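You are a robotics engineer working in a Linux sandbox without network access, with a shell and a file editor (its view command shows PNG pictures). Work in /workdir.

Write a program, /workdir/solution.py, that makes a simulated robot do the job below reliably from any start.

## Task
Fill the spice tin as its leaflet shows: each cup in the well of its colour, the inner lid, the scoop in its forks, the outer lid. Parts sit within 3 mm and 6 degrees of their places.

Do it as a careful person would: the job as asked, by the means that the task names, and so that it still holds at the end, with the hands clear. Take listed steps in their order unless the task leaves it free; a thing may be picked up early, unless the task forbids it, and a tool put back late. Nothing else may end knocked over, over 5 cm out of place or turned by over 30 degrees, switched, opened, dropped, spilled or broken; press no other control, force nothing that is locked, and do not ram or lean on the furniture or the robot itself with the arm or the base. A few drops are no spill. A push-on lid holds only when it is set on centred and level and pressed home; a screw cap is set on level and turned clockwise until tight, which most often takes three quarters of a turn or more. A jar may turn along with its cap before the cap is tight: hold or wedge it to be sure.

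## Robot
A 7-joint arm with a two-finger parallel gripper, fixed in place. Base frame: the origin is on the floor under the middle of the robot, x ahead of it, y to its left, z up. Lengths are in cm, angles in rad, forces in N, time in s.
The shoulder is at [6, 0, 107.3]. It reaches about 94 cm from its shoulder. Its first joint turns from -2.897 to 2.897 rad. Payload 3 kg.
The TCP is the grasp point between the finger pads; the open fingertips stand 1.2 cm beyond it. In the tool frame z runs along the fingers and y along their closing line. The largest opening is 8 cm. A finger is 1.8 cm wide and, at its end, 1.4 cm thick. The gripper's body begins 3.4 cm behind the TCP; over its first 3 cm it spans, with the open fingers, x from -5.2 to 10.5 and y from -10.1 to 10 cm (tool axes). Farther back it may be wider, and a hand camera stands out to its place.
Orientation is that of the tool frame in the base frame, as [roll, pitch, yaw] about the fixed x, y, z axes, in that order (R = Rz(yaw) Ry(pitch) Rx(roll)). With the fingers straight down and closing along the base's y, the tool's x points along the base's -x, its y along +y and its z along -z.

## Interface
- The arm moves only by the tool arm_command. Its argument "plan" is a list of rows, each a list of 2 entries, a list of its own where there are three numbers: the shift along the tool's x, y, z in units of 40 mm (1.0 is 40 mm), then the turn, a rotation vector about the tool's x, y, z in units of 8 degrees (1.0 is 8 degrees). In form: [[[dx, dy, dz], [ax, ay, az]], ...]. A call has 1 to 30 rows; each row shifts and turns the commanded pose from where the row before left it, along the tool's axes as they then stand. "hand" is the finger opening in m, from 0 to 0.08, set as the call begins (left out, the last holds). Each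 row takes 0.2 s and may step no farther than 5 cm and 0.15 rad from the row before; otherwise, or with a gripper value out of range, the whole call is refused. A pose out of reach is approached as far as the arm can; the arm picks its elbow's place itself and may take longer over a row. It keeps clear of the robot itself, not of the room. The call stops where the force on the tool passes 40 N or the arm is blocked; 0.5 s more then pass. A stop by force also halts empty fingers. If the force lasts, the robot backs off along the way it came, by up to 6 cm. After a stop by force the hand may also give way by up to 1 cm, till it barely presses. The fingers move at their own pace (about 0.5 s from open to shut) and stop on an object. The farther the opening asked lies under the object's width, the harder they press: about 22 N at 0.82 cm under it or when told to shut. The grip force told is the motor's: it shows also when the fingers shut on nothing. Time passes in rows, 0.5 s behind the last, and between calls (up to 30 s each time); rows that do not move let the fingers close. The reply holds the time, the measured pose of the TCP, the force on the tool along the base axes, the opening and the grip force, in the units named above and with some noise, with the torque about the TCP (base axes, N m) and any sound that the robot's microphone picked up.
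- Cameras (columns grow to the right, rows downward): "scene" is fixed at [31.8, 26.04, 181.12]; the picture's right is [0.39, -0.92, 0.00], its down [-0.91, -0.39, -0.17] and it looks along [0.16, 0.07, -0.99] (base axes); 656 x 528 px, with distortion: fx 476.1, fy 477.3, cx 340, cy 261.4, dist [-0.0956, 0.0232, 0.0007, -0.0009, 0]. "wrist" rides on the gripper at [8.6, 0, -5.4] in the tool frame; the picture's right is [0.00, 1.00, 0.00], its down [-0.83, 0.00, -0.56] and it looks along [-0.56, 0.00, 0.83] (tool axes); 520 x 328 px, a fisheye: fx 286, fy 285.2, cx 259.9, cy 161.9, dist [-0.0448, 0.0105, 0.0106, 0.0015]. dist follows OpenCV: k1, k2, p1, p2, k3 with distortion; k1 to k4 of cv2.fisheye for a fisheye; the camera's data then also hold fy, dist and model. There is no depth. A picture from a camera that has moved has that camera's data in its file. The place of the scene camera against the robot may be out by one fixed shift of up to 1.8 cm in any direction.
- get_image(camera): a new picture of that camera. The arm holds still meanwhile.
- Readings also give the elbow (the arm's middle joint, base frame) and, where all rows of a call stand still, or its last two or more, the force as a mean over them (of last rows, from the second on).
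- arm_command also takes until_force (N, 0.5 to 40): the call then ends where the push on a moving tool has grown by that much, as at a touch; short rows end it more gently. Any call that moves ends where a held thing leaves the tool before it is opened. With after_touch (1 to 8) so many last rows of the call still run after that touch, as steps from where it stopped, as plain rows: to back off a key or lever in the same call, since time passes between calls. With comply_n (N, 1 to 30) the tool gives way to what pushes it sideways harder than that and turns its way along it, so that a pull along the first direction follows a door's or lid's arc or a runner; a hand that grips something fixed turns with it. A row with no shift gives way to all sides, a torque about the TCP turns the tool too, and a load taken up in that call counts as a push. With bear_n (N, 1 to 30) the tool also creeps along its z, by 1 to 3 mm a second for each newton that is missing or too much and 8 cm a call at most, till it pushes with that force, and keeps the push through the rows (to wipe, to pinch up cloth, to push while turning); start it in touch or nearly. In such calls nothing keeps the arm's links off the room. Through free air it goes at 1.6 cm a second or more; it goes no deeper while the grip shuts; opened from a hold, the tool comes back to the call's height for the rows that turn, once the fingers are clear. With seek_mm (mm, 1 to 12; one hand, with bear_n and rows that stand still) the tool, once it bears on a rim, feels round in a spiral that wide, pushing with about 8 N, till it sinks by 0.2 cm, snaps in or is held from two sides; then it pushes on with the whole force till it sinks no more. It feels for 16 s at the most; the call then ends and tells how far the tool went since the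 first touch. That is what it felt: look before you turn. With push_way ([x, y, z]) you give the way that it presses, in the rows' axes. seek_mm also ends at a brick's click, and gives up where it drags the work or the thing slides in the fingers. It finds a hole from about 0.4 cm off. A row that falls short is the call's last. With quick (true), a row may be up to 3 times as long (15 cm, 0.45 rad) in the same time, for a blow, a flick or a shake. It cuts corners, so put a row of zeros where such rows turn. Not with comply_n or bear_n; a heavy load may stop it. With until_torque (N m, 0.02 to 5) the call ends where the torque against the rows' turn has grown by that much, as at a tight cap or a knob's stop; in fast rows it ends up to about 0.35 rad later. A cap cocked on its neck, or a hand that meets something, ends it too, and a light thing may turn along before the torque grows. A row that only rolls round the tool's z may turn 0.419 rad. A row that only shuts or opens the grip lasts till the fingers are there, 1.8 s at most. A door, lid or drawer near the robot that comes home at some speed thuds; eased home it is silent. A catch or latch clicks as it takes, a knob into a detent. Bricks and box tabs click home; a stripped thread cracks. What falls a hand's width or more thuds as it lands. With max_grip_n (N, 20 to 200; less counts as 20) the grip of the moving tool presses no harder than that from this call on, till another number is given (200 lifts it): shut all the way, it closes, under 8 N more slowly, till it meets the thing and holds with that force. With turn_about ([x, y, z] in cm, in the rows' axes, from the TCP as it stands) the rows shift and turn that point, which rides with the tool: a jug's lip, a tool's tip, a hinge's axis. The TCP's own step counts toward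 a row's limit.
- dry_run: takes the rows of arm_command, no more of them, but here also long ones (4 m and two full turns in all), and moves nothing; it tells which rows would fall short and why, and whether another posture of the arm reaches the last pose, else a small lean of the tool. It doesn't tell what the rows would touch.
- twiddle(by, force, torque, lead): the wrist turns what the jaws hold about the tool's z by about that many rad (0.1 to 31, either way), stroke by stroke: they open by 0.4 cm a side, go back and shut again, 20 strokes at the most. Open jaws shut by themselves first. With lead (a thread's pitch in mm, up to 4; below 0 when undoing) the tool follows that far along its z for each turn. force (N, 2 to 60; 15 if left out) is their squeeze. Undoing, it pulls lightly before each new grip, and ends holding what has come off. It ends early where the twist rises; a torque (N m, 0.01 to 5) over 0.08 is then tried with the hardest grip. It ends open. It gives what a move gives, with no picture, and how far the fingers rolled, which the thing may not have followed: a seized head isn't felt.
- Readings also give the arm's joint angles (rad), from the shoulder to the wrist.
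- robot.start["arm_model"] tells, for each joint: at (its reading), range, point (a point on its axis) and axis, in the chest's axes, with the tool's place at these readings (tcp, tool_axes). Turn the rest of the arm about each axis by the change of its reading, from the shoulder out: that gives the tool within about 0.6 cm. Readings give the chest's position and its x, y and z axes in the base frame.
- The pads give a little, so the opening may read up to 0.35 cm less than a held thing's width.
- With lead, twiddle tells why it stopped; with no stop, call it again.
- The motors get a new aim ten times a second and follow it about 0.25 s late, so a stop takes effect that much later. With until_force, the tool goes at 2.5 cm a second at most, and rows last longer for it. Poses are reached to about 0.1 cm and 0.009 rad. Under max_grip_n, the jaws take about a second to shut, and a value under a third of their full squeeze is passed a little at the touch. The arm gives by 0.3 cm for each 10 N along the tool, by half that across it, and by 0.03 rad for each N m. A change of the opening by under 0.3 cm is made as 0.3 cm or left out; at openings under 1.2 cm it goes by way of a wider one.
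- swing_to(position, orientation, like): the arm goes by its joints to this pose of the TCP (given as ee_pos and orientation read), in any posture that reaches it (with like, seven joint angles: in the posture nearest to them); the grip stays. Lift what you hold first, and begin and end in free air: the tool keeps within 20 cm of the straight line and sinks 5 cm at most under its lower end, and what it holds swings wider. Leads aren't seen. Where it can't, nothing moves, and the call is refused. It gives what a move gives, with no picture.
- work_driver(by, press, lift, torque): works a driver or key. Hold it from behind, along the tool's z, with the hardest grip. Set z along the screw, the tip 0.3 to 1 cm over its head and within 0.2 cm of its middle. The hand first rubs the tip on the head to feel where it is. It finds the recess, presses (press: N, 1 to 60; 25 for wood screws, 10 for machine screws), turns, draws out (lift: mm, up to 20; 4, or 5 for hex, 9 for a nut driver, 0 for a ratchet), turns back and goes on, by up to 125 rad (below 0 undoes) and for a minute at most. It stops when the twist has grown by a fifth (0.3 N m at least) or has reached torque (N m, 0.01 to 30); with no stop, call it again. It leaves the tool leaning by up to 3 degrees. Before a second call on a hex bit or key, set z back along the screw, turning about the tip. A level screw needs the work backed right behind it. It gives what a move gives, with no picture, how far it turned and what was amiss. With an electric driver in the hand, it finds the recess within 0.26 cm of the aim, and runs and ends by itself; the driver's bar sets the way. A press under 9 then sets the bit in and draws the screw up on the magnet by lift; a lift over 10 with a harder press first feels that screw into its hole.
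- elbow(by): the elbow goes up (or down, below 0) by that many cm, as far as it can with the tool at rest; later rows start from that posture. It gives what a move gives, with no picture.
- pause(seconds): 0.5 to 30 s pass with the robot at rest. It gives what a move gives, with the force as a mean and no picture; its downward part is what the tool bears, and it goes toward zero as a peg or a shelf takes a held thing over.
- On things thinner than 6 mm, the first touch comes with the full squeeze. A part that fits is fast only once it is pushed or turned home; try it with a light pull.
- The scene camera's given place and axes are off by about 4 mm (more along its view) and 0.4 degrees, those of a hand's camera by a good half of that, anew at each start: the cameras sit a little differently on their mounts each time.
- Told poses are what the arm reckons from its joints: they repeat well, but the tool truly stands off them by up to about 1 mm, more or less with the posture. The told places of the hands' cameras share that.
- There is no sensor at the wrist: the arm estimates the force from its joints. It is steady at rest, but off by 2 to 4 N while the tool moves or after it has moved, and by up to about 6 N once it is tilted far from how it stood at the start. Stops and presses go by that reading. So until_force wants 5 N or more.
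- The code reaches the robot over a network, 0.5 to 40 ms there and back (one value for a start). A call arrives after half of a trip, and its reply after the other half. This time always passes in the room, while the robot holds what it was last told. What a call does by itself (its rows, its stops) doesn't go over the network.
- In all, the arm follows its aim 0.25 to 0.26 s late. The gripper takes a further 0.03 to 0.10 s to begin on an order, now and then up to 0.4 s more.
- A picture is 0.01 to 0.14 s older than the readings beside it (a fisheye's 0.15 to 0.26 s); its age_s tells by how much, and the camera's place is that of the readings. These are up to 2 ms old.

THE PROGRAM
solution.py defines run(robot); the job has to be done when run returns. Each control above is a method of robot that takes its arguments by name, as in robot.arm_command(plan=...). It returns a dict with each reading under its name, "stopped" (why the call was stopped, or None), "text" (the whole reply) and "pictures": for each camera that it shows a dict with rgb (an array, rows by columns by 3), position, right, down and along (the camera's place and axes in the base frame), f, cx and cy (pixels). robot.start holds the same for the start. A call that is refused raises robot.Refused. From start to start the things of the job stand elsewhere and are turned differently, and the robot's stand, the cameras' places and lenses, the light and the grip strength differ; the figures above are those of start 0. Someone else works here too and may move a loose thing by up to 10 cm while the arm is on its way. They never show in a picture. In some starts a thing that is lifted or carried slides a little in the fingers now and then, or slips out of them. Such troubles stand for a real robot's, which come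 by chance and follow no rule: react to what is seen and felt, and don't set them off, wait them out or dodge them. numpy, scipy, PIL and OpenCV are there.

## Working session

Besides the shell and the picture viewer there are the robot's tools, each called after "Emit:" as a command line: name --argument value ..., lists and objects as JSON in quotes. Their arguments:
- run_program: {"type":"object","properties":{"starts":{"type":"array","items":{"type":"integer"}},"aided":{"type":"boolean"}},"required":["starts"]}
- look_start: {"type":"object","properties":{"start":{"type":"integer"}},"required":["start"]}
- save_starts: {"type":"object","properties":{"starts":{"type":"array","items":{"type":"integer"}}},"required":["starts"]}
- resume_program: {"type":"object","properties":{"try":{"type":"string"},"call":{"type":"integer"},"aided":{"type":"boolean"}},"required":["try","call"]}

Start 0 reads:
time_s: 0.0
ee_pos: [9.29, 36.61, 107.31]
orientation: [3.14, 0.0, -3.141]
ft_force: [0.0, 0.0, 0.0]
ft_torque: [0.0, 0.0, 0.0]
finger_gap: 8.01
finger_force: 0.0
joint angles: [1.311, -0.571, 0.157, 2.615, 0.096, 1.093, 1.401]
elbow: [2.1, -9.61, 138.29]
chest position: [0.01, -0.01, 107.28]
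chest axes: [[1.0, 0.0, 0.0], [0.0, 1.0, 0.0], [0.0, 0.0, 1.0]]
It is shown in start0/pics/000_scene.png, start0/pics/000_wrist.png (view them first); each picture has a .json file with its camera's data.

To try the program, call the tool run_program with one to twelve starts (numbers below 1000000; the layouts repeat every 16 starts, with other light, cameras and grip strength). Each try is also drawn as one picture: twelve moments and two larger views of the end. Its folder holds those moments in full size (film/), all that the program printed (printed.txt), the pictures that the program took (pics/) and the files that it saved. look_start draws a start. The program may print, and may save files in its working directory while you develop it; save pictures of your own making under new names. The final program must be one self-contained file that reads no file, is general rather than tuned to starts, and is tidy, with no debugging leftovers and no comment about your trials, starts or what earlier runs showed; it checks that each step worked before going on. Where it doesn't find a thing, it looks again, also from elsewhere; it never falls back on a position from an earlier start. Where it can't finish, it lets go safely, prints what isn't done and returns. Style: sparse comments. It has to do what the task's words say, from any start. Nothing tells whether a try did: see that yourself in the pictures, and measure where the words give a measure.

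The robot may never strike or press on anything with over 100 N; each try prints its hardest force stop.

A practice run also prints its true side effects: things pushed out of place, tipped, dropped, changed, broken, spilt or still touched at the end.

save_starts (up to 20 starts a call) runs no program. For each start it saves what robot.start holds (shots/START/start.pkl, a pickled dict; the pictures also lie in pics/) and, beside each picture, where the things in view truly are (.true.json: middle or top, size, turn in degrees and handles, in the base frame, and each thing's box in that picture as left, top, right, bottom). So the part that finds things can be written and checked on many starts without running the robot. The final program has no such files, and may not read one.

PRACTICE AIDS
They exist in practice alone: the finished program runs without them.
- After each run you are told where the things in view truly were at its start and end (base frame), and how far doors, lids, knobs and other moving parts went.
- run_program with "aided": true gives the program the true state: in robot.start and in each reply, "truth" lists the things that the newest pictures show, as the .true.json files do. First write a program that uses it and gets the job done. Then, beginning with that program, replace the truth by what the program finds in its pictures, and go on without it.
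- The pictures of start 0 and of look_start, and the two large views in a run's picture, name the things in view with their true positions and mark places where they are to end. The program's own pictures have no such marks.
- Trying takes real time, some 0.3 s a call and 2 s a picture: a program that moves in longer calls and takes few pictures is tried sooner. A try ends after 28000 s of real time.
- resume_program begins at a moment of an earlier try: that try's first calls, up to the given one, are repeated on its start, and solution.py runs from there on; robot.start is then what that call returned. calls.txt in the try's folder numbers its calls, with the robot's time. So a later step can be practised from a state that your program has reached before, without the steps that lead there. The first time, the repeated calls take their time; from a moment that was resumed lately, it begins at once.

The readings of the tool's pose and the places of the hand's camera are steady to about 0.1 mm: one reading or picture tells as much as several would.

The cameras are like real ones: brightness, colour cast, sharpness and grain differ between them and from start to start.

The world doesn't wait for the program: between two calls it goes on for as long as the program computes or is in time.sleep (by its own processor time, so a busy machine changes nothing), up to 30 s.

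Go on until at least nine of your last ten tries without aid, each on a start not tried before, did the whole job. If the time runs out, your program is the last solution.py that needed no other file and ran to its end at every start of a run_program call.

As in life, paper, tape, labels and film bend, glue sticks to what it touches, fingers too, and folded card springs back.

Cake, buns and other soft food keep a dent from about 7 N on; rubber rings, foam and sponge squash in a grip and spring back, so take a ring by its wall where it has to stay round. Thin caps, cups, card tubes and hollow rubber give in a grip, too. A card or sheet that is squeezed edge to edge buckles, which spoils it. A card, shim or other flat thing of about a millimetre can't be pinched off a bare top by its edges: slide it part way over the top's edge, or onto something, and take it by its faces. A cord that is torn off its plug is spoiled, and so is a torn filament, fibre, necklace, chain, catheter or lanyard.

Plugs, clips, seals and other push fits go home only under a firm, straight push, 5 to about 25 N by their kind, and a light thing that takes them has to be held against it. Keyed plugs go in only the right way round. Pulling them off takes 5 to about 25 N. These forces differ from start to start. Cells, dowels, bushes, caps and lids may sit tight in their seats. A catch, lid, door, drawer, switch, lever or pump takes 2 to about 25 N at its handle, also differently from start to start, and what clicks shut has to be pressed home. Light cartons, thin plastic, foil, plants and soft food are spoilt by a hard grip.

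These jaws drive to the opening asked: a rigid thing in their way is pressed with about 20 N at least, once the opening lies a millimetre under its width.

```bash
cd /workdir && ls -laR . | head -50 && cat start0/pics/*.json && nproc && free -g && python3 -c "import cv2, scipy, numpy; print(cv2.__version__, scipy.__version__, numpy.__version__)"
```

```text
.:
total 16
drwxr-xr-x  4 agent agent 4096 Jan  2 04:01 .
drwxr-xr-x 22 root  root  4096 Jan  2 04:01 ..
drwxr-xr-x  2 agent agent 4096 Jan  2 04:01 pics
drwxr-xr-x  3 agent agent 4096 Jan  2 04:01 start0

./pics:
total 8
drwxr-xr-x 2 agent agent 4096 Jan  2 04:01 .
drwxr-xr-x 4 agent agent 4096 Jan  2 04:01 ..

./start0:
total 12
drwxr-xr-x 3 agent agent 4096 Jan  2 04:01 .
drwxr-xr-x 4 agent agent 4096 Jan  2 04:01 ..
drwxr-xr-x 2 agent agent 4096 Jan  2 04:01 pics

./start0/pics:
total 820
drwxr-xr-x 2 agent agent   4096 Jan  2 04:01 .
drwxr-xr-x 3 agent agent   4096 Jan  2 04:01 ..
-rw-r--r-- 1 agent agent    273 Jan  1  1970 000_scene.json
-rw-r--r-- 1 agent agent 556869 Jan  1  1970 000_scene.png
-rw-r--r-- 1 agent agent    269 Jan  1  1970 000_wrist.json
-rw-r--r-- 1 agent agent 262694 Jan  1  1970 000_wrist.png
{"position": [31.8, 26.04, 181.12], "right": [0.3908, -0.9205, 0.0], "down": [-0.9069, -0.385, -0.1711], "along": [0.1575, 0.0669, -0.9853], "f": 476.1, "cx": 340.0, "cy": 261.4, "fy": 477.3, "dist": [-0.0956, 0.0232, 0.0007, -0.0009, 0], "model": "radial", "age_s": 0.032}{"position": [0.65, 36.54, 112.73], "right": [-0.0004, 1.0, 0.0018], "down": [0.8273, -0.0007, 0.5618], "along": [0.5618, 0.0017, -0.8273], "f": 286.0, "cx": 259.9, "cy": 161.9, "fy": 285.2, "dist": [-0.0448, 0.0105, 0.0106, 0.0015], "model": "fisheye", "age_s": 0.193}2
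               total        used        free      shared  buff/cache   available
Mem:               3           0           3           0           0           3
Swap:              0           0           0
4.12.0 1.16.1 2.3.5
```

View /workdir/start0/pics/000_scene.png

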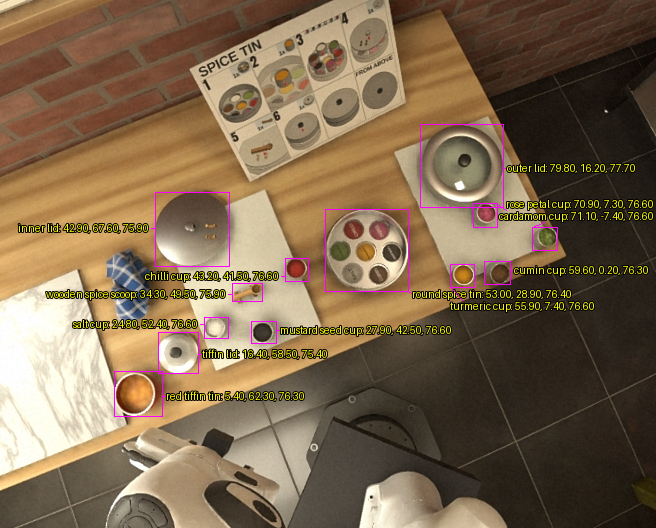

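View /workdir/start0/pics/000_wrist.png

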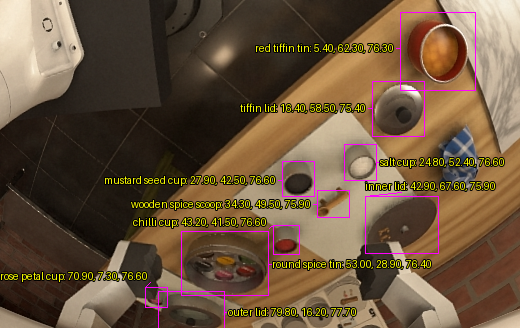

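Emit:
save_starts --starts '[0,1,2,3,4,5,6,7,8,9,10,11,12,13,14,15]'

```text
shots/0: start.pkl, pics/000_scene.true.json, pics/000_wrist.true.json
shots/1: start.pkl, pics/000_scene.true.json, pics/000_wrist.true.json
shots/2: start.pkl, pics/000_scene.true.json, pics/000_wrist.true.json
shots/3: start.pkl, pics/000_scene.true.json, pics/000_wrist.true.json
shots/4: start.pkl, pics/000_scene.true.json, pics/000_wrist.true.json
shots/5: start.pkl, pics/000_scene.true.json, pics/000_wrist.true.json
shots/6: start.pkl, pics/000_scene.true.json, pics/000_wrist.true.json
shots/7: start.pkl, pics/000_scene.true.json, pics/000_wrist.true.json
shots/8: start.pkl, pics/000_scene.true.json, pics/000_wrist.true.json
shots/9: start.pkl, pics/000_scene.true.json, pics/000_wrist.true.json
shots/10: start.pkl, pics/000_scene.true.json, pics/000_wrist.true.json
shots/11: start.pkl, pics/000_scene.true.json, pics/000_wrist.true.json
shots/12: start.pkl, pics/000_scene.true.json, pics/000_wrist.true.json
shots/13: start.pkl, pics/000_scene.true.json, pics/000_wrist.true.json
shots/14: start.pkl, pics/000_scene.true.json, pics/000_wrist.true.json
shots/15: start.pkl, pics/000_scene.true.json, pics/000_wrist.true.json
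```

```bash
cd /workdir && ls -R shots | head -30; cat shots/0/pics/*.true.json
```

```text
shots:
0
1
10
11
12
13
14
15
2
3
4
5
6
7
8
9

shots/0:
pics
start.pkl

shots/0/pics:
000_scene.json
000_scene.png
000_scene.true.json
000_wrist.json
000_wrist.png
000_wrist.true.json

{"time_s": 0.0, "things": [{"name": "round spice tin", "centre": [53.0, 28.9, 76.4], "size": [18.4, 18.4, 4.8], "yaw": 51.0, "tilt": 0, "foot_top_z": [74.0, 78.8], "box": [325, 209, 408, 291]}, {"name": "turmeric cup", "centre": [55.9, 7.4, 76.6], "size": [4.6, 4.6, 3.6], "yaw": 87.0, "tilt": 0, "foot_top_z": [74.8, 78.4], "box": [450, 264, 474, 287]}, {"name": "chilli cup", "centre": [43.2, 41.5, 76.6], "size": [4.6, 4.6, 3.6], "yaw": -26.0, "tilt": 0, "foot_top_z": [74.8, 78.4], "box": [285, 258, 308, 281]}, {"name": "cardamom cup", "centre": [71.1, -7.4, 76.6], "size": [4.6, 4.6, 3.6], "yaw": -116.0, "tilt": 0, "foot_top_z": [74.8, 78.4], "box": [532, 227, 557, 250]}, {"name": "salt cup", "centre": [24.8, 52.4, 76.6], "size": [4.6, 4.6, 3.6], "yaw": -107.0, "tilt": 0, "foot_top_z": [74.8, 78.4], "box": [204, 317, 228, 338]}, {"name": "cumin cup", "centre": [59.6, 0.2, 76.3], "size": [4.6, 4.6, 3.6], "yaw": 156.0, "tilt": 17, "foot_top_z": [73.7, 78.9], "box": [484, 261, 510, 284]}, {"name": "mustard seed cup", "centre": [27.9, 42.5, 76.6], "size": [4.6, 4.6, 3.6], "yaw": -57.0, "tilt": 0, "foot_top_z": [74.8, 78.4], "box": [251, 321, 276, 343]}, {"name": "rose petal cup", "centre": [70.9, 7.3, 76.6], "size": [4.6, 4.6, 3.6], "yaw": -45.0, "tilt": 0, "foot_top_z": [74.8, 78.4], "box": [473, 203, 497, 227]}, {"name": "inner lid", "centre": [42.9, 67.6, 75.9], "size": [17.5, 17.5, 2.4], "yaw": 25.0, "tilt": 5, "foot_top_z": [73.7, 78.1], "box": [155, 192, 229, 266]}, {"name": "wooden spice scoop",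 "centre": [34.3, 49.5, 75.9], "size": [7.0, 2.4, 1.1], "yaw": -44.0, "tilt": 0, "foot_top_z": [75.4, 76.5], "box": [232, 283, 262, 301]}, {"name": "outer lid", "centre": [79.8, 16.2, 77.7], "size": [18.4, 18.4, 5.8], "yaw": -45.0, "tilt": 0, "foot_top_z": [74.8, 80.6], "box": [420, 124, 503, 207]}, {"name": "tiffin lid", "centre": [16.4, 58.5, 75.4], "size": [8.9, 8.9, 2.8], "yaw": 135.0, "tilt": 0, "foot_top_z": [74.0, 76.8], "box": [158, 332, 198, 373]}, {"name": "red tiffin tin", "centre": [5.4, 62.3, 76.3], "size": [8.8, 8.8, 4.6], "yaw": -45.0, "tilt": 0, "foot_top_z": [74.0, 78.6], "box": [114, 371, 162, 416]}]}{"time_s": 0.0, "things": [{"name": "round spice tin", "centre": [53.0, 28.9, 76.4], "size": [18.4, 18.4, 4.8], "yaw": 51.0, "tilt": 0, "foot_top_z": [74.0, 78.8], "box": [181, 231, 268, 295]}, {"name": "turmeric cup", "centre": [55.9, 7.4, 76.6], "size": [4.6, 4.6, 3.6], "yaw": 87.0, "tilt": 0, "foot_top_z": [74.8, 78.4]}, {"name": "chilli cup", "centre": [43.2, 41.5, 76.6], "size": [4.6, 4.6, 3.6], "yaw": -26.0, "tilt": 0, "foot_top_z": [74.8, 78.4], "box": [273, 225, 299, 254]}, {"name": "cardamom cup", "centre": [71.1, -7.4, 76.6], "size": [4.6, 4.6, 3.6], "yaw": -116.0, "tilt": 0, "foot_top_z": [74.8, 78.4]}, {"name": "salt cup", "centre": [24.8, 52.4, 76.6], "size": [4.6, 4.6, 3.6], "yaw": -107.0, "tilt": 0, "foot_top_z": [74.8, 78.4], "box": [344, 144, 376, 180]}, {"name": "cumin cup", "centre": [59.6, 0.2, 76.3], "size": [4.6, 4.6, 3.6], "yaw": 156.0, "tilt": 17, "foot_top_z": [73.7, 78.9]}, {"name": "mustard seed cup", "centre": [27.9, 42.5, 76.6], "size": [4.6, 4.6, 3.6], "yaw": -57.0, "tilt": 0, "foot_top_z": [74.8, 78.4], "box": [282, 161, 314, 196]}, {"name": "rose petal cup", "centre": [70.9, 7.3, 76.6], "size": [4.6, 4.6, 3.6], "yaw": -45.0,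 "tilt": 0, "foot_top_z": [74.8, 78.4], "box": [145, 287, 167, 307]}, {"name": "inner lid", "centre": [42.9, 67.6, 75.9], "size": [17.5, 17.5, 2.4], "yaw": 25.0, "tilt": 5, "foot_top_z": [73.7, 78.1], "box": [365, 196, 438, 253]}, {"name": "wooden spice scoop", "centre": [34.3, 49.5, 75.9], "size": [7.0, 2.4, 1.1], "yaw": -44.0, "tilt": 0, "foot_top_z": [75.4, 76.5], "box": [317, 190, 349, 217]}, {"name": "outer lid", "centre": [79.8, 16.2, 77.7], "size": [18.4, 18.4, 5.8], "yaw": -45.0, "tilt": 0, "foot_top_z": [74.8, 80.6], "box": [158, 291, 224, 332]}, {"name": "tiffin lid", "centre": [16.4, 58.5, 75.4], "size": [8.9, 8.9, 2.8], "yaw": 135.0, "tilt": 0, "foot_top_z": [74.0, 76.8], "box": [372, 81, 424, 136]}, {"name": "red tiffin tin", "centre": [5.4, 62.3, 76.3], "size": [8.8, 8.8, 4.6], "yaw": -45.0, "tilt": 0, "foot_top_z": [74.0, 78.6], "box": [400, 12, 475, 90]}]}
```

```bash
cd /workdir && python3 -c "
import pickle, json
s=pickle.load(open('shots/0/start.pkl','rb'))
for k,v in s.items():
    if k=='pictures':
        for c,p in v.items():
            print(c,{a:(b if a!='rgb' else b.shape) for a,b in p.items()})
    else: print(k, repr(v)[:2500])
for i in range(16):
    t=json.load(open(f'shots/{i}/pics/000_scene.true.json'))
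    s=pickle.load(open(f'shots/{i}/start.pkl','rb'))
    print('-----',i, s['ee_pos'], s['orientation'], s['pictures']['scene']['position'], s['pictures']['scene']['along'],s['pictures']['scene']['f'], s['pictures']['scene']['rgb'].shape)
    for o in t['things']: print('  ',o['name'],o['centre'],o['size'],o['yaw'],o['tilt'],o['foot_top_z'], [k for k in o if k not in ('name','centre','size','yaw','tilt','foot_top_z','box')])
"
```

```text
stopped None
text 'time_s: 0.0\nee_pos: [9.29, 36.61, 107.31]\norientation: [3.14, 0.0, -3.141]\nft_force: [0.0, 0.0, 0.0]\nft_torque: [0.0, 0.0, 0.0]\nfinger_gap: 8.01\nfinger_force: 0.0\njoint angles: [1.311, -0.571, 0.157, 2.615, 0.096, 1.093, 1.401]\nelbow: [2.1, -9.61, 138.29]\nchest position: [0.01, -0.01, 107.28]\nchest axes: [[1.0, 0.0, 0.0], [0.0, 1.0, 0.0], [0.0, 0.0, 1.0]]'
time_s 0.0
ee_pos [9.29, 36.61, 107.31]
orientation [3.14, 0.0, -3.141]
ft_force [0.0, 0.0, 0.0]
ft_torque [0.0, 0.0, 0.0]
finger_gap 8.01
finger_force 0.0
joint angles [1.311, -0.571, 0.157, 2.615, 0.096, 1.093, 1.401]
elbow [2.1, -9.61, 138.29]
chest position [0.01, -0.01, 107.28]
chest axes [[1.0, 0.0, 0.0], [0.0, 1.0, 0.0], [0.0, 0.0, 1.0]]
scene {'position': array([ 31.8 ,  26.04, 181.12]), 'right': array([ 0.3908, -0.9205,  0.    ]), 'down': array([-0.9069, -0.385 , -0.1711]), 'along': array([ 0.1575,  0.0669, -0.9853]), 'f': 476.1, 'cx': 340.0, 'cy': 261.4, 'fy': 477.3, 'dist': array([-0.0956,  0.0232,  0.0007, -0.0009,  0.    ]), 'model': 'radial', 'age_s': 0.032, 'rgb': (528, 656, 3)}
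wrist {'position': array([  0.65,  36.54, 112.73]), 'right': array([-4.0e-04,  1.0e+00,  1.8e-03]), 'down': array([ 8.273e-01, -7.000e-04,  5.618e-01]), 'along': array([ 0.5618,  0.0017, -0.8273]), 'f': 286.0, 'cx': 259.9, 'cy': 161.9, 'fy': 285.2, 'dist': array([-0.0448,  0.0105,  0.0106,  0.0015]), 'model': 'fisheye', 'age_s': 0.193, 'rgb': (328, 520, 3)}
arm_model {'at': [1.31127, -0.57142, 0.15795, 2.61433, 0.09564, 1.0931, 1.4008], 'range': [[-2.86234, 2.86234], [-1.72788, 1.72788], [-2.86234, 2.86234], [0.10472, 3.03687], [-2.86234, 2.86234], [-0.57596, 3.12414], [-3.64774, 2.07694]], 'point': [[6.0, 0.0, 0.0], [6.0, 0.0, 0.0], [1.61, -16.52, 26.58], [2.12, -9.56, 30.99], [7.77, 27.92, 20.69], [7.77, 27.92, 20.69], [9.26, 36.61, 10.01]], 'axis': [[0.0, 0.0, 1.0], [-0.9665, 0.2566, 0.0], [-0.1388, -0.5227, 0.8411], [-0.9884, 0.1256, -0.0851], [0.1507, 0.876, -0.4581], [-0.9855, 0.1694, -0.0002], [0.0005, 0.0018, -1.0]], 'slides': [False, False, False, False, False, False, False], 'tcp': [9.27, 36.63, 0.01], 'tool_axes': [[-1.0, 0.0003, -0.0005], [0.0003, 1.0, 0.0018], [0.0005, 0.0018, -1.0]]}
----- 0 [9.29, 36.61, 107.31] [3.14, 0.0, -3.141] [ 31.8   26.04 181.12] [ 0.1575  0.0669 -0.9853] 476.1 (528, 656, 3)
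   round spice tin [53.0, 28.9, 76.4] [18.4, 18.4, 4.8] 51.0 0 [74.0, 78.8] []
   turmeric cup [55.9, 7.4, 76.6] [4.6, 4.6, 3.6] 87.0 0 [74.8, 78.4] []
   chilli cup [43.2, 41.5, 76.6] [4.6, 4.6, 3.6] -26.0 0 [74.8, 78.4] []
   cardamom cup [71.1, -7.4, 76.6] [4.6, 4.6, 3.6] -116.0 0 [74.8, 78.4] []
   salt cup [24.8, 52.4, 76.6] [4.6, 4.6, 3.6] -107.0 0 [74.8, 78.4] []
   cumin cup [59.6, 0.2, 76.3] [4.6, 4.6, 3.6] 156.0 17 [73.7, 78.9] []
   mustard seed cup [27.9, 42.5, 76.6] [4.6, 4.6, 3.6] -57.0 0 [74.8, 78.4] []
   rose petal cup [70.9, 7.3, 76.6] [4.6, 4.6, 3.6] -45.0 0 [74.8, 78.4] []
   inner lid [42.9, 67.6, 75.9] [17.5, 17.5, 2.4] 25.0 5 [73.7, 78.1] []
   wooden spice scoop [34.3, 49.5, 75.9] [7.0, 2.4, 1.1] -44.0 0 [75.4, 76.5] []
   outer lid [79.8, 16.2, 77.7] [18.4, 18.4, 5.8] -45.0 0 [74.8, 80.6] []
   tiffin lid [16.4, 58.5, 75.4] [8.9, 8.9, 2.8] 135.0 0 [74.0, 76.8] []
   red tiffin tin [5.4, 62.3, 76.3] [8.8, 8.8, 4.6] -45.0 0 [74.0, 78.6] []
----- 1 [38.51, 29.52, 106.37] [-3.142, 0.0, -3.14] [ 29.8   18.77 177.81] [ 0.1937  0.2179 -0.9566] 528.9 (528, 656, 3)
   round spice tin [59.7, 49.6, 76.4] [18.4, 18.4, 4.8] -45.0 0 [74.0, 78.8] []
   turmeric cup [54.4, 24.7, 76.3] [4.6, 4.6, 3.6] 99.0 15 [73.7, 78.8] []
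   chilli cup [22.6, 50.7, 76.4] [4.6, 4.6, 3.6] 37.0 21 [73.8, 79.0] []
   cardamom cup [65.4, 14.2, 76.6] [4.6, 4.6, 3.6] 106.0 0 [74.8, 78.4] []
   salt cup [20.5, 59.7, 76.6] [4.6, 4.6, 3.6] -33.0 0 [74.8, 78.4] []
   cumin cup [74.8, 45.1, 76.3] [4.6, 4.6, 3.6] -20.0 15 [73.7, 78.8] []
   mustard seed cup [38.8, 50.0, 76.6] [4.6, 4.6, 3.6] -154.0 0 [74.8, 78.4] []
   rose petal cup [70.9, 21.4, 76.6] [4.6, 4.6, 3.6] -45.0 0 [74.8, 78.4] []
   inner lid [47.3, 65.7, 76.0] [17.5, 17.5, 2.4] 138.0 0 [74.8, 77.2] []
   wooden spice scoop [33.8, 59.1, 75.9] [7.0, 2.4, 1.1] -46.0 0 [75.4, 76.5] []
   outer lid [79.8, 30.3, 77.7] [18.4, 18.4, 5.8] -45.0 0 [74.8, 80.6] []
----- 2 [26.18, 43.11, 106.87] [3.141, 0.0, -3.141] [ 53.26  15.75 179.04] [-0.0307  0.2367 -0.9711] 457.5 (528, 656, 3)
   round spice tin [47.0, 35.3, 76.4] [18.4, 18.4, 4.8] 98.0 0 [74.0, 78.8] []
   turmeric cup [55.9, 18.7, 76.6] [4.6, 4.6, 3.6] 128.0 0 [74.8, 78.4] []
   chilli cup [20.9, 63.1, 76.6] [4.6, 4.6, 3.6] 156.0 0 [74.8, 78.4] []
   cardamom cup [68.0, 2.5, 76.6] [4.6, 4.6, 3.6] -153.0 0 [74.8, 78.4] []
   salt cup [13.9, 53.0, 76.3] [4.6, 4.6, 3.6] -32.0 17 [73.8, 78.8] []
   cumin cup [62.2, 12.7, 76.6] [4.6, 4.6, 3.6] -45.0 0 [74.8, 78.4] []
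   mustard seed cup [33.1, 43.6, 76.4] [4.6, 4.6, 3.6] 134.0 18 [73.9, 78.8] []
   rose petal cup [67.4, 17.9, 76.6] [4.6, 4.6, 3.6] -45.0 0 [74.8, 78.4] []
   inner lid [35.5, 71.8, 76.0] [17.5, 17.5, 2.4] 138.0 0 [74.8, 77.2] []
   wooden spice scoop [28.8, 58.1, 75.9] [7.0, 2.4, 1.1] -45.0 0 [75.4, 76.5] []
   outer lid [76.3, 26.8, 77.7] [18.4, 18.4, 5.8] -45.0 0 [74.8, 80.6] []
   spice board [31.5, 61.2, 74.7] [25.0, 34.0, 1.4] -45.0 0 [74.0, 75.4] []
   tiffin lid [12.9, 69.2, 75.4] [8.9, 8.9, 2.8] 135.0 0 [74.0, 76.8] []
----- 3 [38.98, 37.51, 98.52] [3.141, 0.0, -3.142] [ 33.49  29.87 186.82] [ 0.0893  0.1711 -0.9812] 587.1 (528, 656, 3)
   round spice tin [43.6, 48.7, 76.4] [18.4, 18.4, 4.8] -134.0 0 [74.0, 78.8] []
   turmeric cup [54.3, 31.4, 76.6] [4.6, 4.6, 3.6] -127.0 0 [74.8, 78.4] []
   chilli cup [15.0, 55.8, 76.6] [4.6, 4.6, 3.6] -66.0 0 [74.8, 78.4] []
   cardamom cup [55.9, 39.9, 76.3] [4.6, 4.6, 3.6] 12.0 17 [73.7, 79.0] []
   salt cup [19.3, 48.1, 76.6] [4.6, 4.6, 3.6] -147.0 0 [74.8, 78.4] []
   cumin cup [56.9, 12.0, 76.6] [4.6, 4.6, 3.6] -83.0 0 [74.8, 78.4] []
   mustard seed cup [27.3, 54.6, 76.6] [4.6, 4.6, 3.6] -168.0 0 [74.8, 78.4] []
   rose petal cup [47.8, 27.6, 76.6] [4.6, 4.6, 3.6] 172.0 0 [74.8, 78.4] []
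   inner lid [30.3, 80.3, 76.0] [17.5, 17.5, 2.4] 137.0 5 [73.7, 78.2] []
   wooden spice scoop [22.0, 63.2, 75.9] [7.0, 2.4, 1.1] -43.0 0 [75.4, 76.5] []
   outer lid [72.9, 34.2, 77.7] [18.4, 18.4, 5.8] -127.0 0 [74.8, 80.6] []
   spice board [64.0, 28.6, 74.4] [25.0, 34.0, 0.8] -45.0 0 [74.0, 74.8] []
   spice board [24.6, 66.3, 74.7] [25.0, 34.0, 1.4] -43.0 0 [74.0, 75.4] []
----- 4 [24.11, 44.44, 106.29] [-3.142, 0.0, 3.141] [ 46.29  13.65 183.07] [ 0.0432  0.2367 -0.9706] 533.6 (528, 656, 3)
   round spice tin [54.2, 42.3, 76.4] [18.4, 18.4, 4.8] -44.0 0 [74.0, 78.8] []
   turmeric cup [56.2, 20.7, 76.6] [4.6, 4.6, 3.6] -21.0 0 [74.8, 78.4] []
   chilli cup [29.5, 48.7, 76.6] [4.6, 4.6, 3.6] -148.0 0 [74.8, 78.4] []
   cardamom cup [65.4, 0.6, 76.4] [4.6, 4.6, 3.6] -39.0 23 [73.8, 79.1] []
   salt cup [18.4, 60.4, 76.6] [4.6, 4.6, 3.6] -151.0 0 [74.8, 78.4] []
   cumin cup [63.5, 11.4, 76.6] [4.6, 4.6, 3.6] 143.0 0 [74.8, 78.4] []
   mustard seed cup [38.2, 47.3, 76.3] [4.6, 4.6, 3.6] -133.0 16 [73.9, 78.7] []
   rose petal cup [53.6, 12.4, 76.3] [4.6, 4.6, 3.6] -132.0 15 [73.9, 78.7] []
   inner lid [37.6, 67.0, 76.0] [17.5, 17.5, 2.4] -43.0 0 [74.8, 77.2] []
   wooden spice scoop [30.0, 58.4, 75.9] [7.0, 2.4, 1.1] -43.0 0 [75.4, 76.5] []
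   outer lid [79.2, 24.3, 77.7] [18.4, 18.4, 5.8] 64.0 0 [74.8, 80.6] []
   spice board [32.5, 61.5, 74.7] [25.0, 34.0, 1.4] -43.0 0 [74.0, 75.4] []
   tiffin lid [12.9, 69.2, 75.4] [8.9, 8.9, 2.8] 135.0 0 [74.0, 76.8] []
----- 5 [39.77, 27.58, 108.23] [-3.142, 0.0, 3.141] [ 33.7   25.7  184.23] [ 0.055   0.1694 -0.984 ] 497.0 (528, 656, 3)
   round spice tin [52.4, 43.7, 76.4] [18.4, 18.4, 4.8] 37.0 0 [74.0, 78.8] []
   turmeric cup [57.0, 19.8, 76.6] [4.6, 4.6, 3.6] -45.0 0 [74.8, 78.4] []
   chilli cup [11.8, 52.4, 76.6] [4.6, 4.6, 3.6] 97.0 0 [74.8, 78.4] []
   cardamom cup [72.4, 8.2, 76.6] [4.6, 4.6, 3.6] -138.0 0 [74.8, 78.4] []
   salt cup [34.0, 47.4, 76.6] [4.6, 4.6, 3.6] 176.0 0 [74.8, 78.4] []
   cumin cup [57.6, 10.7, 76.6] [4.6, 4.6, 3.6] 93.0 0 [74.8, 78.4] []
   mustard seed cup [18.8, 43.1, 76.6] [4.6, 4.6, 3.6] 51.0 0 [74.8, 78.4] []
   rose petal cup [47.9, 14.3, 76.3] [4.6, 4.6, 3.6] 4.0 15 [73.7, 78.8] []
   inner lid [32.4, 70.4, 76.0] [17.5, 17.5, 2.4] -137.0 0 [74.8, 77.2] []
   wooden spice scoop [25.3, 54.6, 75.9] [7.0, 2.4, 1.1] -45.0 0 [75.4, 76.5] []
   outer lid [73.5, 25.4, 77.7] [18.4, 18.4, 5.8] -45.0 0 [74.8, 80.6] []
   spice board [68.3, 20.2, 74.4] [25.0, 34.0, 0.8] -45.0 0 [74.0, 74.8] []
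----- 6 [-2.81, 48.71, 102.8] [-3.14, 0.0, -3.141] [ 32.73  21.15 188.92] [ 0.1405  0.2379 -0.9611] 530.1 (528, 656, 3)
   round spice tin [49.6, 39.2, 76.4] [18.4, 18.4, 4.8] 63.0 0 [74.0, 78.8] []
   turmeric cup [60.2, 23.9, 76.6] [4.6, 4.6, 3.6] -48.0 0 [74.8, 78.4] []
   chilli cup [29.2, 56.4, 76.6] [4.6, 4.6, 3.6] -43.0 0 [74.8, 78.4] []
   cardamom cup [71.9, 14.5, 76.6] [4.6, 4.6, 3.6] 71.0 0 [74.8, 78.4] []
   salt cup [26.3, 63.1, 76.6] [4.6, 4.6, 3.6] 156.0 0 [74.8, 78.4] []
   cumin cup [65.3, 18.1, 76.6] [4.6, 4.6, 3.6] -48.0 0 [74.8, 78.4] []
   mustard seed cup [14.8, 60.2, 75.8] [4.6, 4.6, 3.6] 176.0 0 [74.0, 77.6] []
   rose petal cup [70.8, 22.9, 76.6] [4.6, 4.6, 3.6] -48.0 0 [74.8, 78.4] []
   inner lid [42.8, 71.1, 76.0] [17.5, 17.5, 2.4] -43.0 0 [74.8, 77.2] []
   wooden spice scoop [35.2, 62.5, 75.9] [7.0, 2.4, 1.1] -43.0 0 [75.4, 76.5] []
   outer lid [88.6, 32.4, 77.6] [18.4, 18.4, 5.8] 133.0 5 [73.8, 81.5] []
   red tiffin tin [5.4, 76.4, 76.3] [8.8, 8.8, 4.6] -45.0 0 [74.0, 78.6] []
   tiffin lid [16.4, 72.7, 75.4] [8.9, 8.9, 2.8] 135.0 0 [74.0, 76.8] []
----- 7 [44.06, 32.5, 100.71] [3.141, 0.0, 3.141] [ 32.9   28.82 185.95] [ 0.0914  0.1618 -0.9826] 533.3 (528, 656, 3)
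   round spice tin [49.9, 47.0, 76.4] [18.4, 18.4, 4.8] -45.0 0 [74.0, 78.8] []
   turmeric cup [51.0, 18.2, 76.6] [4.6, 4.6, 3.6] -148.0 0 [74.8, 78.4] []
   chilli cup [12.0, 57.5, 76.3] [4.6, 4.6, 3.6] 179.0 17 [73.6, 79.0] []
   cardamom cup [63.6, 41.2, 76.2] [4.6, 4.6, 3.6] 63.0 14 [73.8, 78.7] []
   salt cup [25.6, 42.3, 76.3] [4.6, 4.6, 3.6] -70.0 15 [73.8, 78.7] []
   cumin cup [59.3, 25.0, 76.6] [4.6, 4.6, 3.6] 20.0 0 [74.8, 78.4] []
   mustard seed cup [26.6, 52.9, 76.6] [4.6, 4.6, 3.6] 35.0 0 [74.8, 78.4] []
   rose petal cup [54.4, 31.7, 76.3] [4.6, 4.6, 3.6] 177.0 15 [73.7, 78.9] []
   inner lid [36.6, 70.3, 76.0] [17.5, 17.5, 2.4] 50.0 0 [74.8, 77.2] []
   wooden spice scoop [27.3, 61.5, 75.9] [7.0, 2.4, 1.1] -49.0 0 [75.4, 76.5] []
   outer lid [76.4, 29.6, 77.7] [18.4, 18.4, 5.8] -34.0 0 [74.8, 80.6] []
   spice board [67.5, 25.1, 74.4] [25.0, 34.0, 0.8] -45.0 0 [74.0, 74.8] []
   spice board [30.2, 64.3, 74.7] [25.0, 34.0, 1.4] -49.0 0 [74.0, 75.4] []
----- 8 [-0.76, 55.39, 101.24] [-3.14, -0.002, -3.141] [ 23.06  30.94 189.2 ] [ 0.1588  0.0051 -0.9873] 450.9 (528, 656, 3)
   round spice tin [47.5, 29.8, 76.4] [18.4, 18.4, 4.8] 103.0 0 [74.0, 78.8] []
   turmeric cup [53.7, 9.5, 76.6] [4.6, 4.6, 3.6] 78.0 0 [74.8, 78.4] []
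   chilli cup [18.1, 53.9, 76.6] [4.6, 4.6, 3.6] -40.0 0 [74.8, 78.4] []
   cardamom cup [68.4, -5.1, 76.6] [4.6, 4.6, 3.6] -139.0 0 [74.8, 78.4] []
   salt cup [11.6, 48.7, 76.4] [4.6, 4.6, 3.6] -72.0 23 [73.6, 79.3] []
   cumin cup [62.2, 5.7, 76.6] [4.6, 4.6, 3.6] -45.0 0 [74.8, 78.4] []
   mustard seed cup [27.0, 38.5, 76.6] [4.6, 4.6, 3.6] -134.0 0 [74.8, 78.4] []
   rose petal cup [67.4, 10.8, 76.6] [4.6, 4.6, 3.6] -45.0 0 [74.8, 78.4] []
   inner lid [37.1, 61.3, 76.0] [17.5, 17.5, 2.4] -59.0 0 [74.8, 77.2] []
   wooden spice scoop [28.9, 50.2, 75.9] [7.0, 2.4, 1.1] -47.0 0 [75.4, 76.5] []
   outer lid [80.4, 18.5, 77.7] [18.4, 18.4, 5.8] -50.0 0 [74.8, 80.6] []
   red tiffin tin [1.9, 65.8, 76.3] [8.8, 8.8, 4.6] -45.0 0 [74.0, 78.6] []
   tiffin lid [12.9, 62.1, 75.4] [8.9, 8.9, 2.8] 135.0 0 [74.0, 76.8] []Traceback (most recent call last):
  File "<string>", line 13, in <module>
    for o in t['things']: print('  ',o['name'],o['centre'],o['size'],o['yaw'],o['tilt'],o['foot_top_z'], [k for k in o if k not in ('name','centre','size','yaw','tilt','foot_top_z','box')])
                                                           ~^^^^^^^^
KeyError: 'size'
```

```bash
cd /workdir && python3 -c "
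import pickle, json
for i in range(9,16):
    t=json.load(open(f'shots/{i}/pics/000_scene.true.json'))
    s=pickle.load(open(f'shots/{i}/start.pkl','rb'))
    print('-----',i, s['ee_pos'], s['pictures']['scene']['position'],s['pictures']['scene']['f'], s['chest position'])
    for o in t['things']:
        if 'size' not in o: print('   ',o); continue
        print('  ',o['name'],o['centre'],o['yaw'],o['tilt'],o['foot_top_z'][0])
t=json.load(open(f'shots/8/pics/000_scene.true.json'))
print([o for o in t['things'] if 'size' not in o])
"
python3 -c "
import cv2, numpy as np
for k in range(4):
    ims=[cv2.imread(f'/workdir/shots/{i}/pics/000_scene.png') for i in range(4*k,4*k+4)]
    cv2.imwrite(f'/tmp/m{k}.png', np.vstack([np.hstack(ims[:2]),np.hstack(ims[2:])]))
"
```

```text
----- 9 [38.75, 35.28, 103.08] [ 25.96  13.94 222.22] 660.3 [0.01, 0.0, 107.31]
   round spice tin [52.0, 31.4, 76.4] -136.0 0 74.0
   turmeric cup [65.8, 20.9, 76.6] 163.0 0 74.8
   chilli cup [24.1, 44.7, 76.3] 21.0 18 73.7
   cardamom cup [77.1, 5.4, 76.6] 148.0 0 74.8
   salt cup [24.7, 57.0, 76.6] 35.0 0 74.8
   cumin cup [72.9, 35.8, 76.3] -47.0 16 73.9
   mustard seed cup [30.2, 37.2, 76.2] 3.0 14 73.7
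   rose petal cup [68.2, 12.2, 76.6] -126.0 0 74.8
   inner lid [42.7, 62.4, 76.0] -48.0 0 74.8
   wooden spice scoop [34.3, 54.5, 75.9] -48.0 0 75.4
   outer lid [88.0, 23.4, 77.6] 123.0 4 73.8
   spice board [37.1, 57.4, 74.7] -48.0 0 74.0
----- 10 [27.09, 46.73, 98.57] [  74.72 -107.34  178.63] 660.3 [-0.0, -0.01, 107.29]
   round spice tin [48.4, 45.5, 76.4] -41.0 0 74.0
   turmeric cup [59.7, 37.0, 76.3] -127.0 15 73.8
   chilli cup [14.6, 52.3, 76.3] -74.0 17 73.7
   cardamom cup [70.2, 23.5, 76.6] -32.0 0 74.8
   salt cup [22.0, 49.0, 76.6] 55.0 0 74.8
   cumin cup [47.5, 19.0, 76.3] -96.0 15 73.7
   mustard seed cup [32.4, 49.1, 76.2] -159.0 14 73.8
   rose petal cup [54.7, 31.7, 76.3] 31.0 17 73.8
   inner lid [33.2, 70.0, 76.0] -45.0 0 74.8
   wooden spice scoop [25.3, 61.7, 75.9] -45.0 0 75.4
   outer lid [81.4, 31.6, 77.6] 46.0 4 73.8
   spice board [27.9, 64.7, 74.7] -45.0 0 74.0
   tiffin lid [9.3, 72.7, 75.4] 135.0 0 74.0
----- 11 [41.21, 37.91, 102.55] [ 23.39  28.34 180.93] 494.7 [-0.02, -0.01, 107.32]
   round spice tin [42.4, 35.7, 76.4] -57.0 0 74.0
   turmeric cup [38.3, 13.9, 76.2] -131.0 14 73.8
   chilli cup [14.4, 48.5, 76.6] 123.0 0 74.8
   cardamom cup [59.8, 2.8, 76.6] 12.0 0 74.8
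   salt cup [7.7, 53.8, 76.6] 107.0 0 74.8
   cumin cup [47.7, 15.1, 76.6] 28.0 0 74.8
   mustard seed cup [18.2, 36.9, 76.5] 15.0 23 73.6
   rose petal cup [56.8, 14.4, 76.6] -45.0 0 74.8
   inner lid [26.4, 66.7, 76.0] -53.0 0 74.8
   wooden spice scoop [21.8, 53.3, 75.9] -48.0 0 75.4
   outer lid [65.7, 23.3, 77.7] -45.0 0 74.8
   spice board [24.5, 56.2, 74.7] -48.0 0 74.0
   spice board [60.5, 18.0, 74.4] -45.0 0 74.0
   spice tin leaflet [66.2, 62.2, 87.3] -46.0 0 74.0
----- 12 [7.14, 44.76, 109.01] [ 21.36  23.93 182.54] 518.3 [-0.0, -0.01, 107.31]
   round spice tin [67.9, 42.4, 76.4] -163.0 0 74.0
   turmeric cup [66.4, 17.0, 76.6] -48.0 0 74.8
   chilli cup [32.0, 59.4, 76.6] 30.0 0 74.8
   cardamom cup [78.8, -1.6, 76.6] -82.0 0 74.8
   salt cup [38.0, 35.4, 76.2] -136.0 14 73.9
   cumin cup [71.9, 12.6, 76.6] -4.0 0 74.8
   mustard seed cup [33.7, 48.6, 76.6] -10.0 0 74.8
   rose petal cup [82.7, 9.6, 76.6] -67.0 0 74.8
   inner lid [48.9, 67.0, 76.0] -44.0 0 74.8
   wooden spice scoop [39.4, 54.6, 75.9] -45.0 0 75.4
   outer lid [88.0, 23.3, 77.7] -45.0 0 74.8
   red tiffin tin [12.5, 69.4, 76.3] -45.0 0 74.0
   tiffin lid [23.5, 65.6, 75.4] 135.0 0 74.0
----- 13 [4.31, 46.95, 100.17] [ 18.03  44.99 178.89] 500.4 [0.01, -0.01, 107.31]
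   round spice tin [52.1, 31.3, 76.4] 130.0 0 74.0
   turmeric cup [73.1, 12.3, 76.6] -178.0 0 74.8
   chilli cup [31.9, 46.7, 76.6] -109.0 0 74.8
   cardamom cup [74.7, 1.5, 76.6] -41.0 0 74.8
   salt cup [17.5, 48.8, 76.2] -21.0 14 73.7
   cumin cup [68.8, 6.6, 76.6] -41.0 0 74.8
   mustard seed cup [56.6, 53.2, 76.4] -41.0 20 73.9
   rose petal cup [84.0, 12.6, 76.6] 54.0 0 74.8
   inner lid [44.9, 63.6, 76.0] 50.0 0 74.8
   wooden spice scoop [35.9, 51.1, 75.9] -45.0 0 75.4
   outer lid [78.6, 27.8, 77.7] 136.0 0 74.8
   red tiffin tin [9.0, 65.8, 76.3] -45.0 0 74.0
   tiffin lid [19.9, 62.1, 75.4] 135.0 0 74.0
   spice board [38.5, 54.1, 74.7] -45.0 0 74.0
----- 14 [37.77, 25.05, 106.53] [ 33.02  27.36 184.01] 500.6 [-0.01, 0.01, 107.29]
   round spice tin [52.1, 41.8, 76.4] -137.0 0 74.0
   turmeric cup [52.3, 19.1, 76.6] 14.0 0 74.8
   chilli cup [22.9, 49.9, 76.6] -44.0 0 74.8
   cardamom cup [63.9, 4.1, 76.3] -168.0 17 73.7
   salt cup [16.5, 58.3, 76.6] 146.0 0 74.8
   cumin cup [62.1, 23.8, 76.6] -118.0 0 74.8
   mustard seed cup [25.5, 41.5, 76.6] 103.0 0 74.8
   rose petal cup [58.7, 11.8, 76.6] -40.0 0 74.8
   inner lid [36.8, 64.3, 76.0] -44.0 0 74.8
   wooden spice scoop [29.0, 55.9, 75.9] -44.0 0 75.4
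   outer lid [76.5, 28.0, 77.7] -47.0 0 74.8
----- 15 [45.81, 22.59, 106.43] [ 15.57  12.74 221.67] 660.3 [-0.0, -0.01, 107.29]
   round spice tin [50.6, 20.4, 76.4] 11.0 0 74.0
   turmeric cup [52.1, -4.0, 76.6] -112.0 0 74.8
   chilli cup [40.4, 44.4, 76.6] 104.0 0 74.8
   cardamom cup [33.7, -1.2, 76.6] 74.0 0 74.8
   salt cup [32.8, 55.4, 76.3] -31.0 15 73.7
   cumin cup [31.8, -11.3, 76.2] 106.0 14 73.8
   mustard seed cup [33.1, 37.2, 76.3] -68.0 16 73.7
   rose petal cup [44.7, -15.7, 76.6] -113.0 0 74.8
   inner lid [58.9, 45.6, 76.0] -90.0 0 74.8
   wooden spice scoop [47.4, 45.3, 75.9] -90.0 0 75.4
   outer lid [65.9, -13.6, 77.7] -1.0 0 74.8
   spice board [51.4, 45.6, 74.7] -90.0 0 74.0
[{'name': 'blue napkin', 'centre': [22.1, 77.9, 76.6], 'corners': [[13.8, 75.8, 76.6], [18.7, 70.7, 78.8], [29.6, 82.8, 74.5], [24.8, 86.1, 75.1]], 'top_z': 81.7, 'own_corners': [[20.9, 79.1, 74.0], [29.6, 82.8, 74.5], [21.4, 85.0, 74.1], [14.3, 77.3, 74.7]], 'lies_open': 0.14, 'box': [127, 305, 179, 369]}]
```

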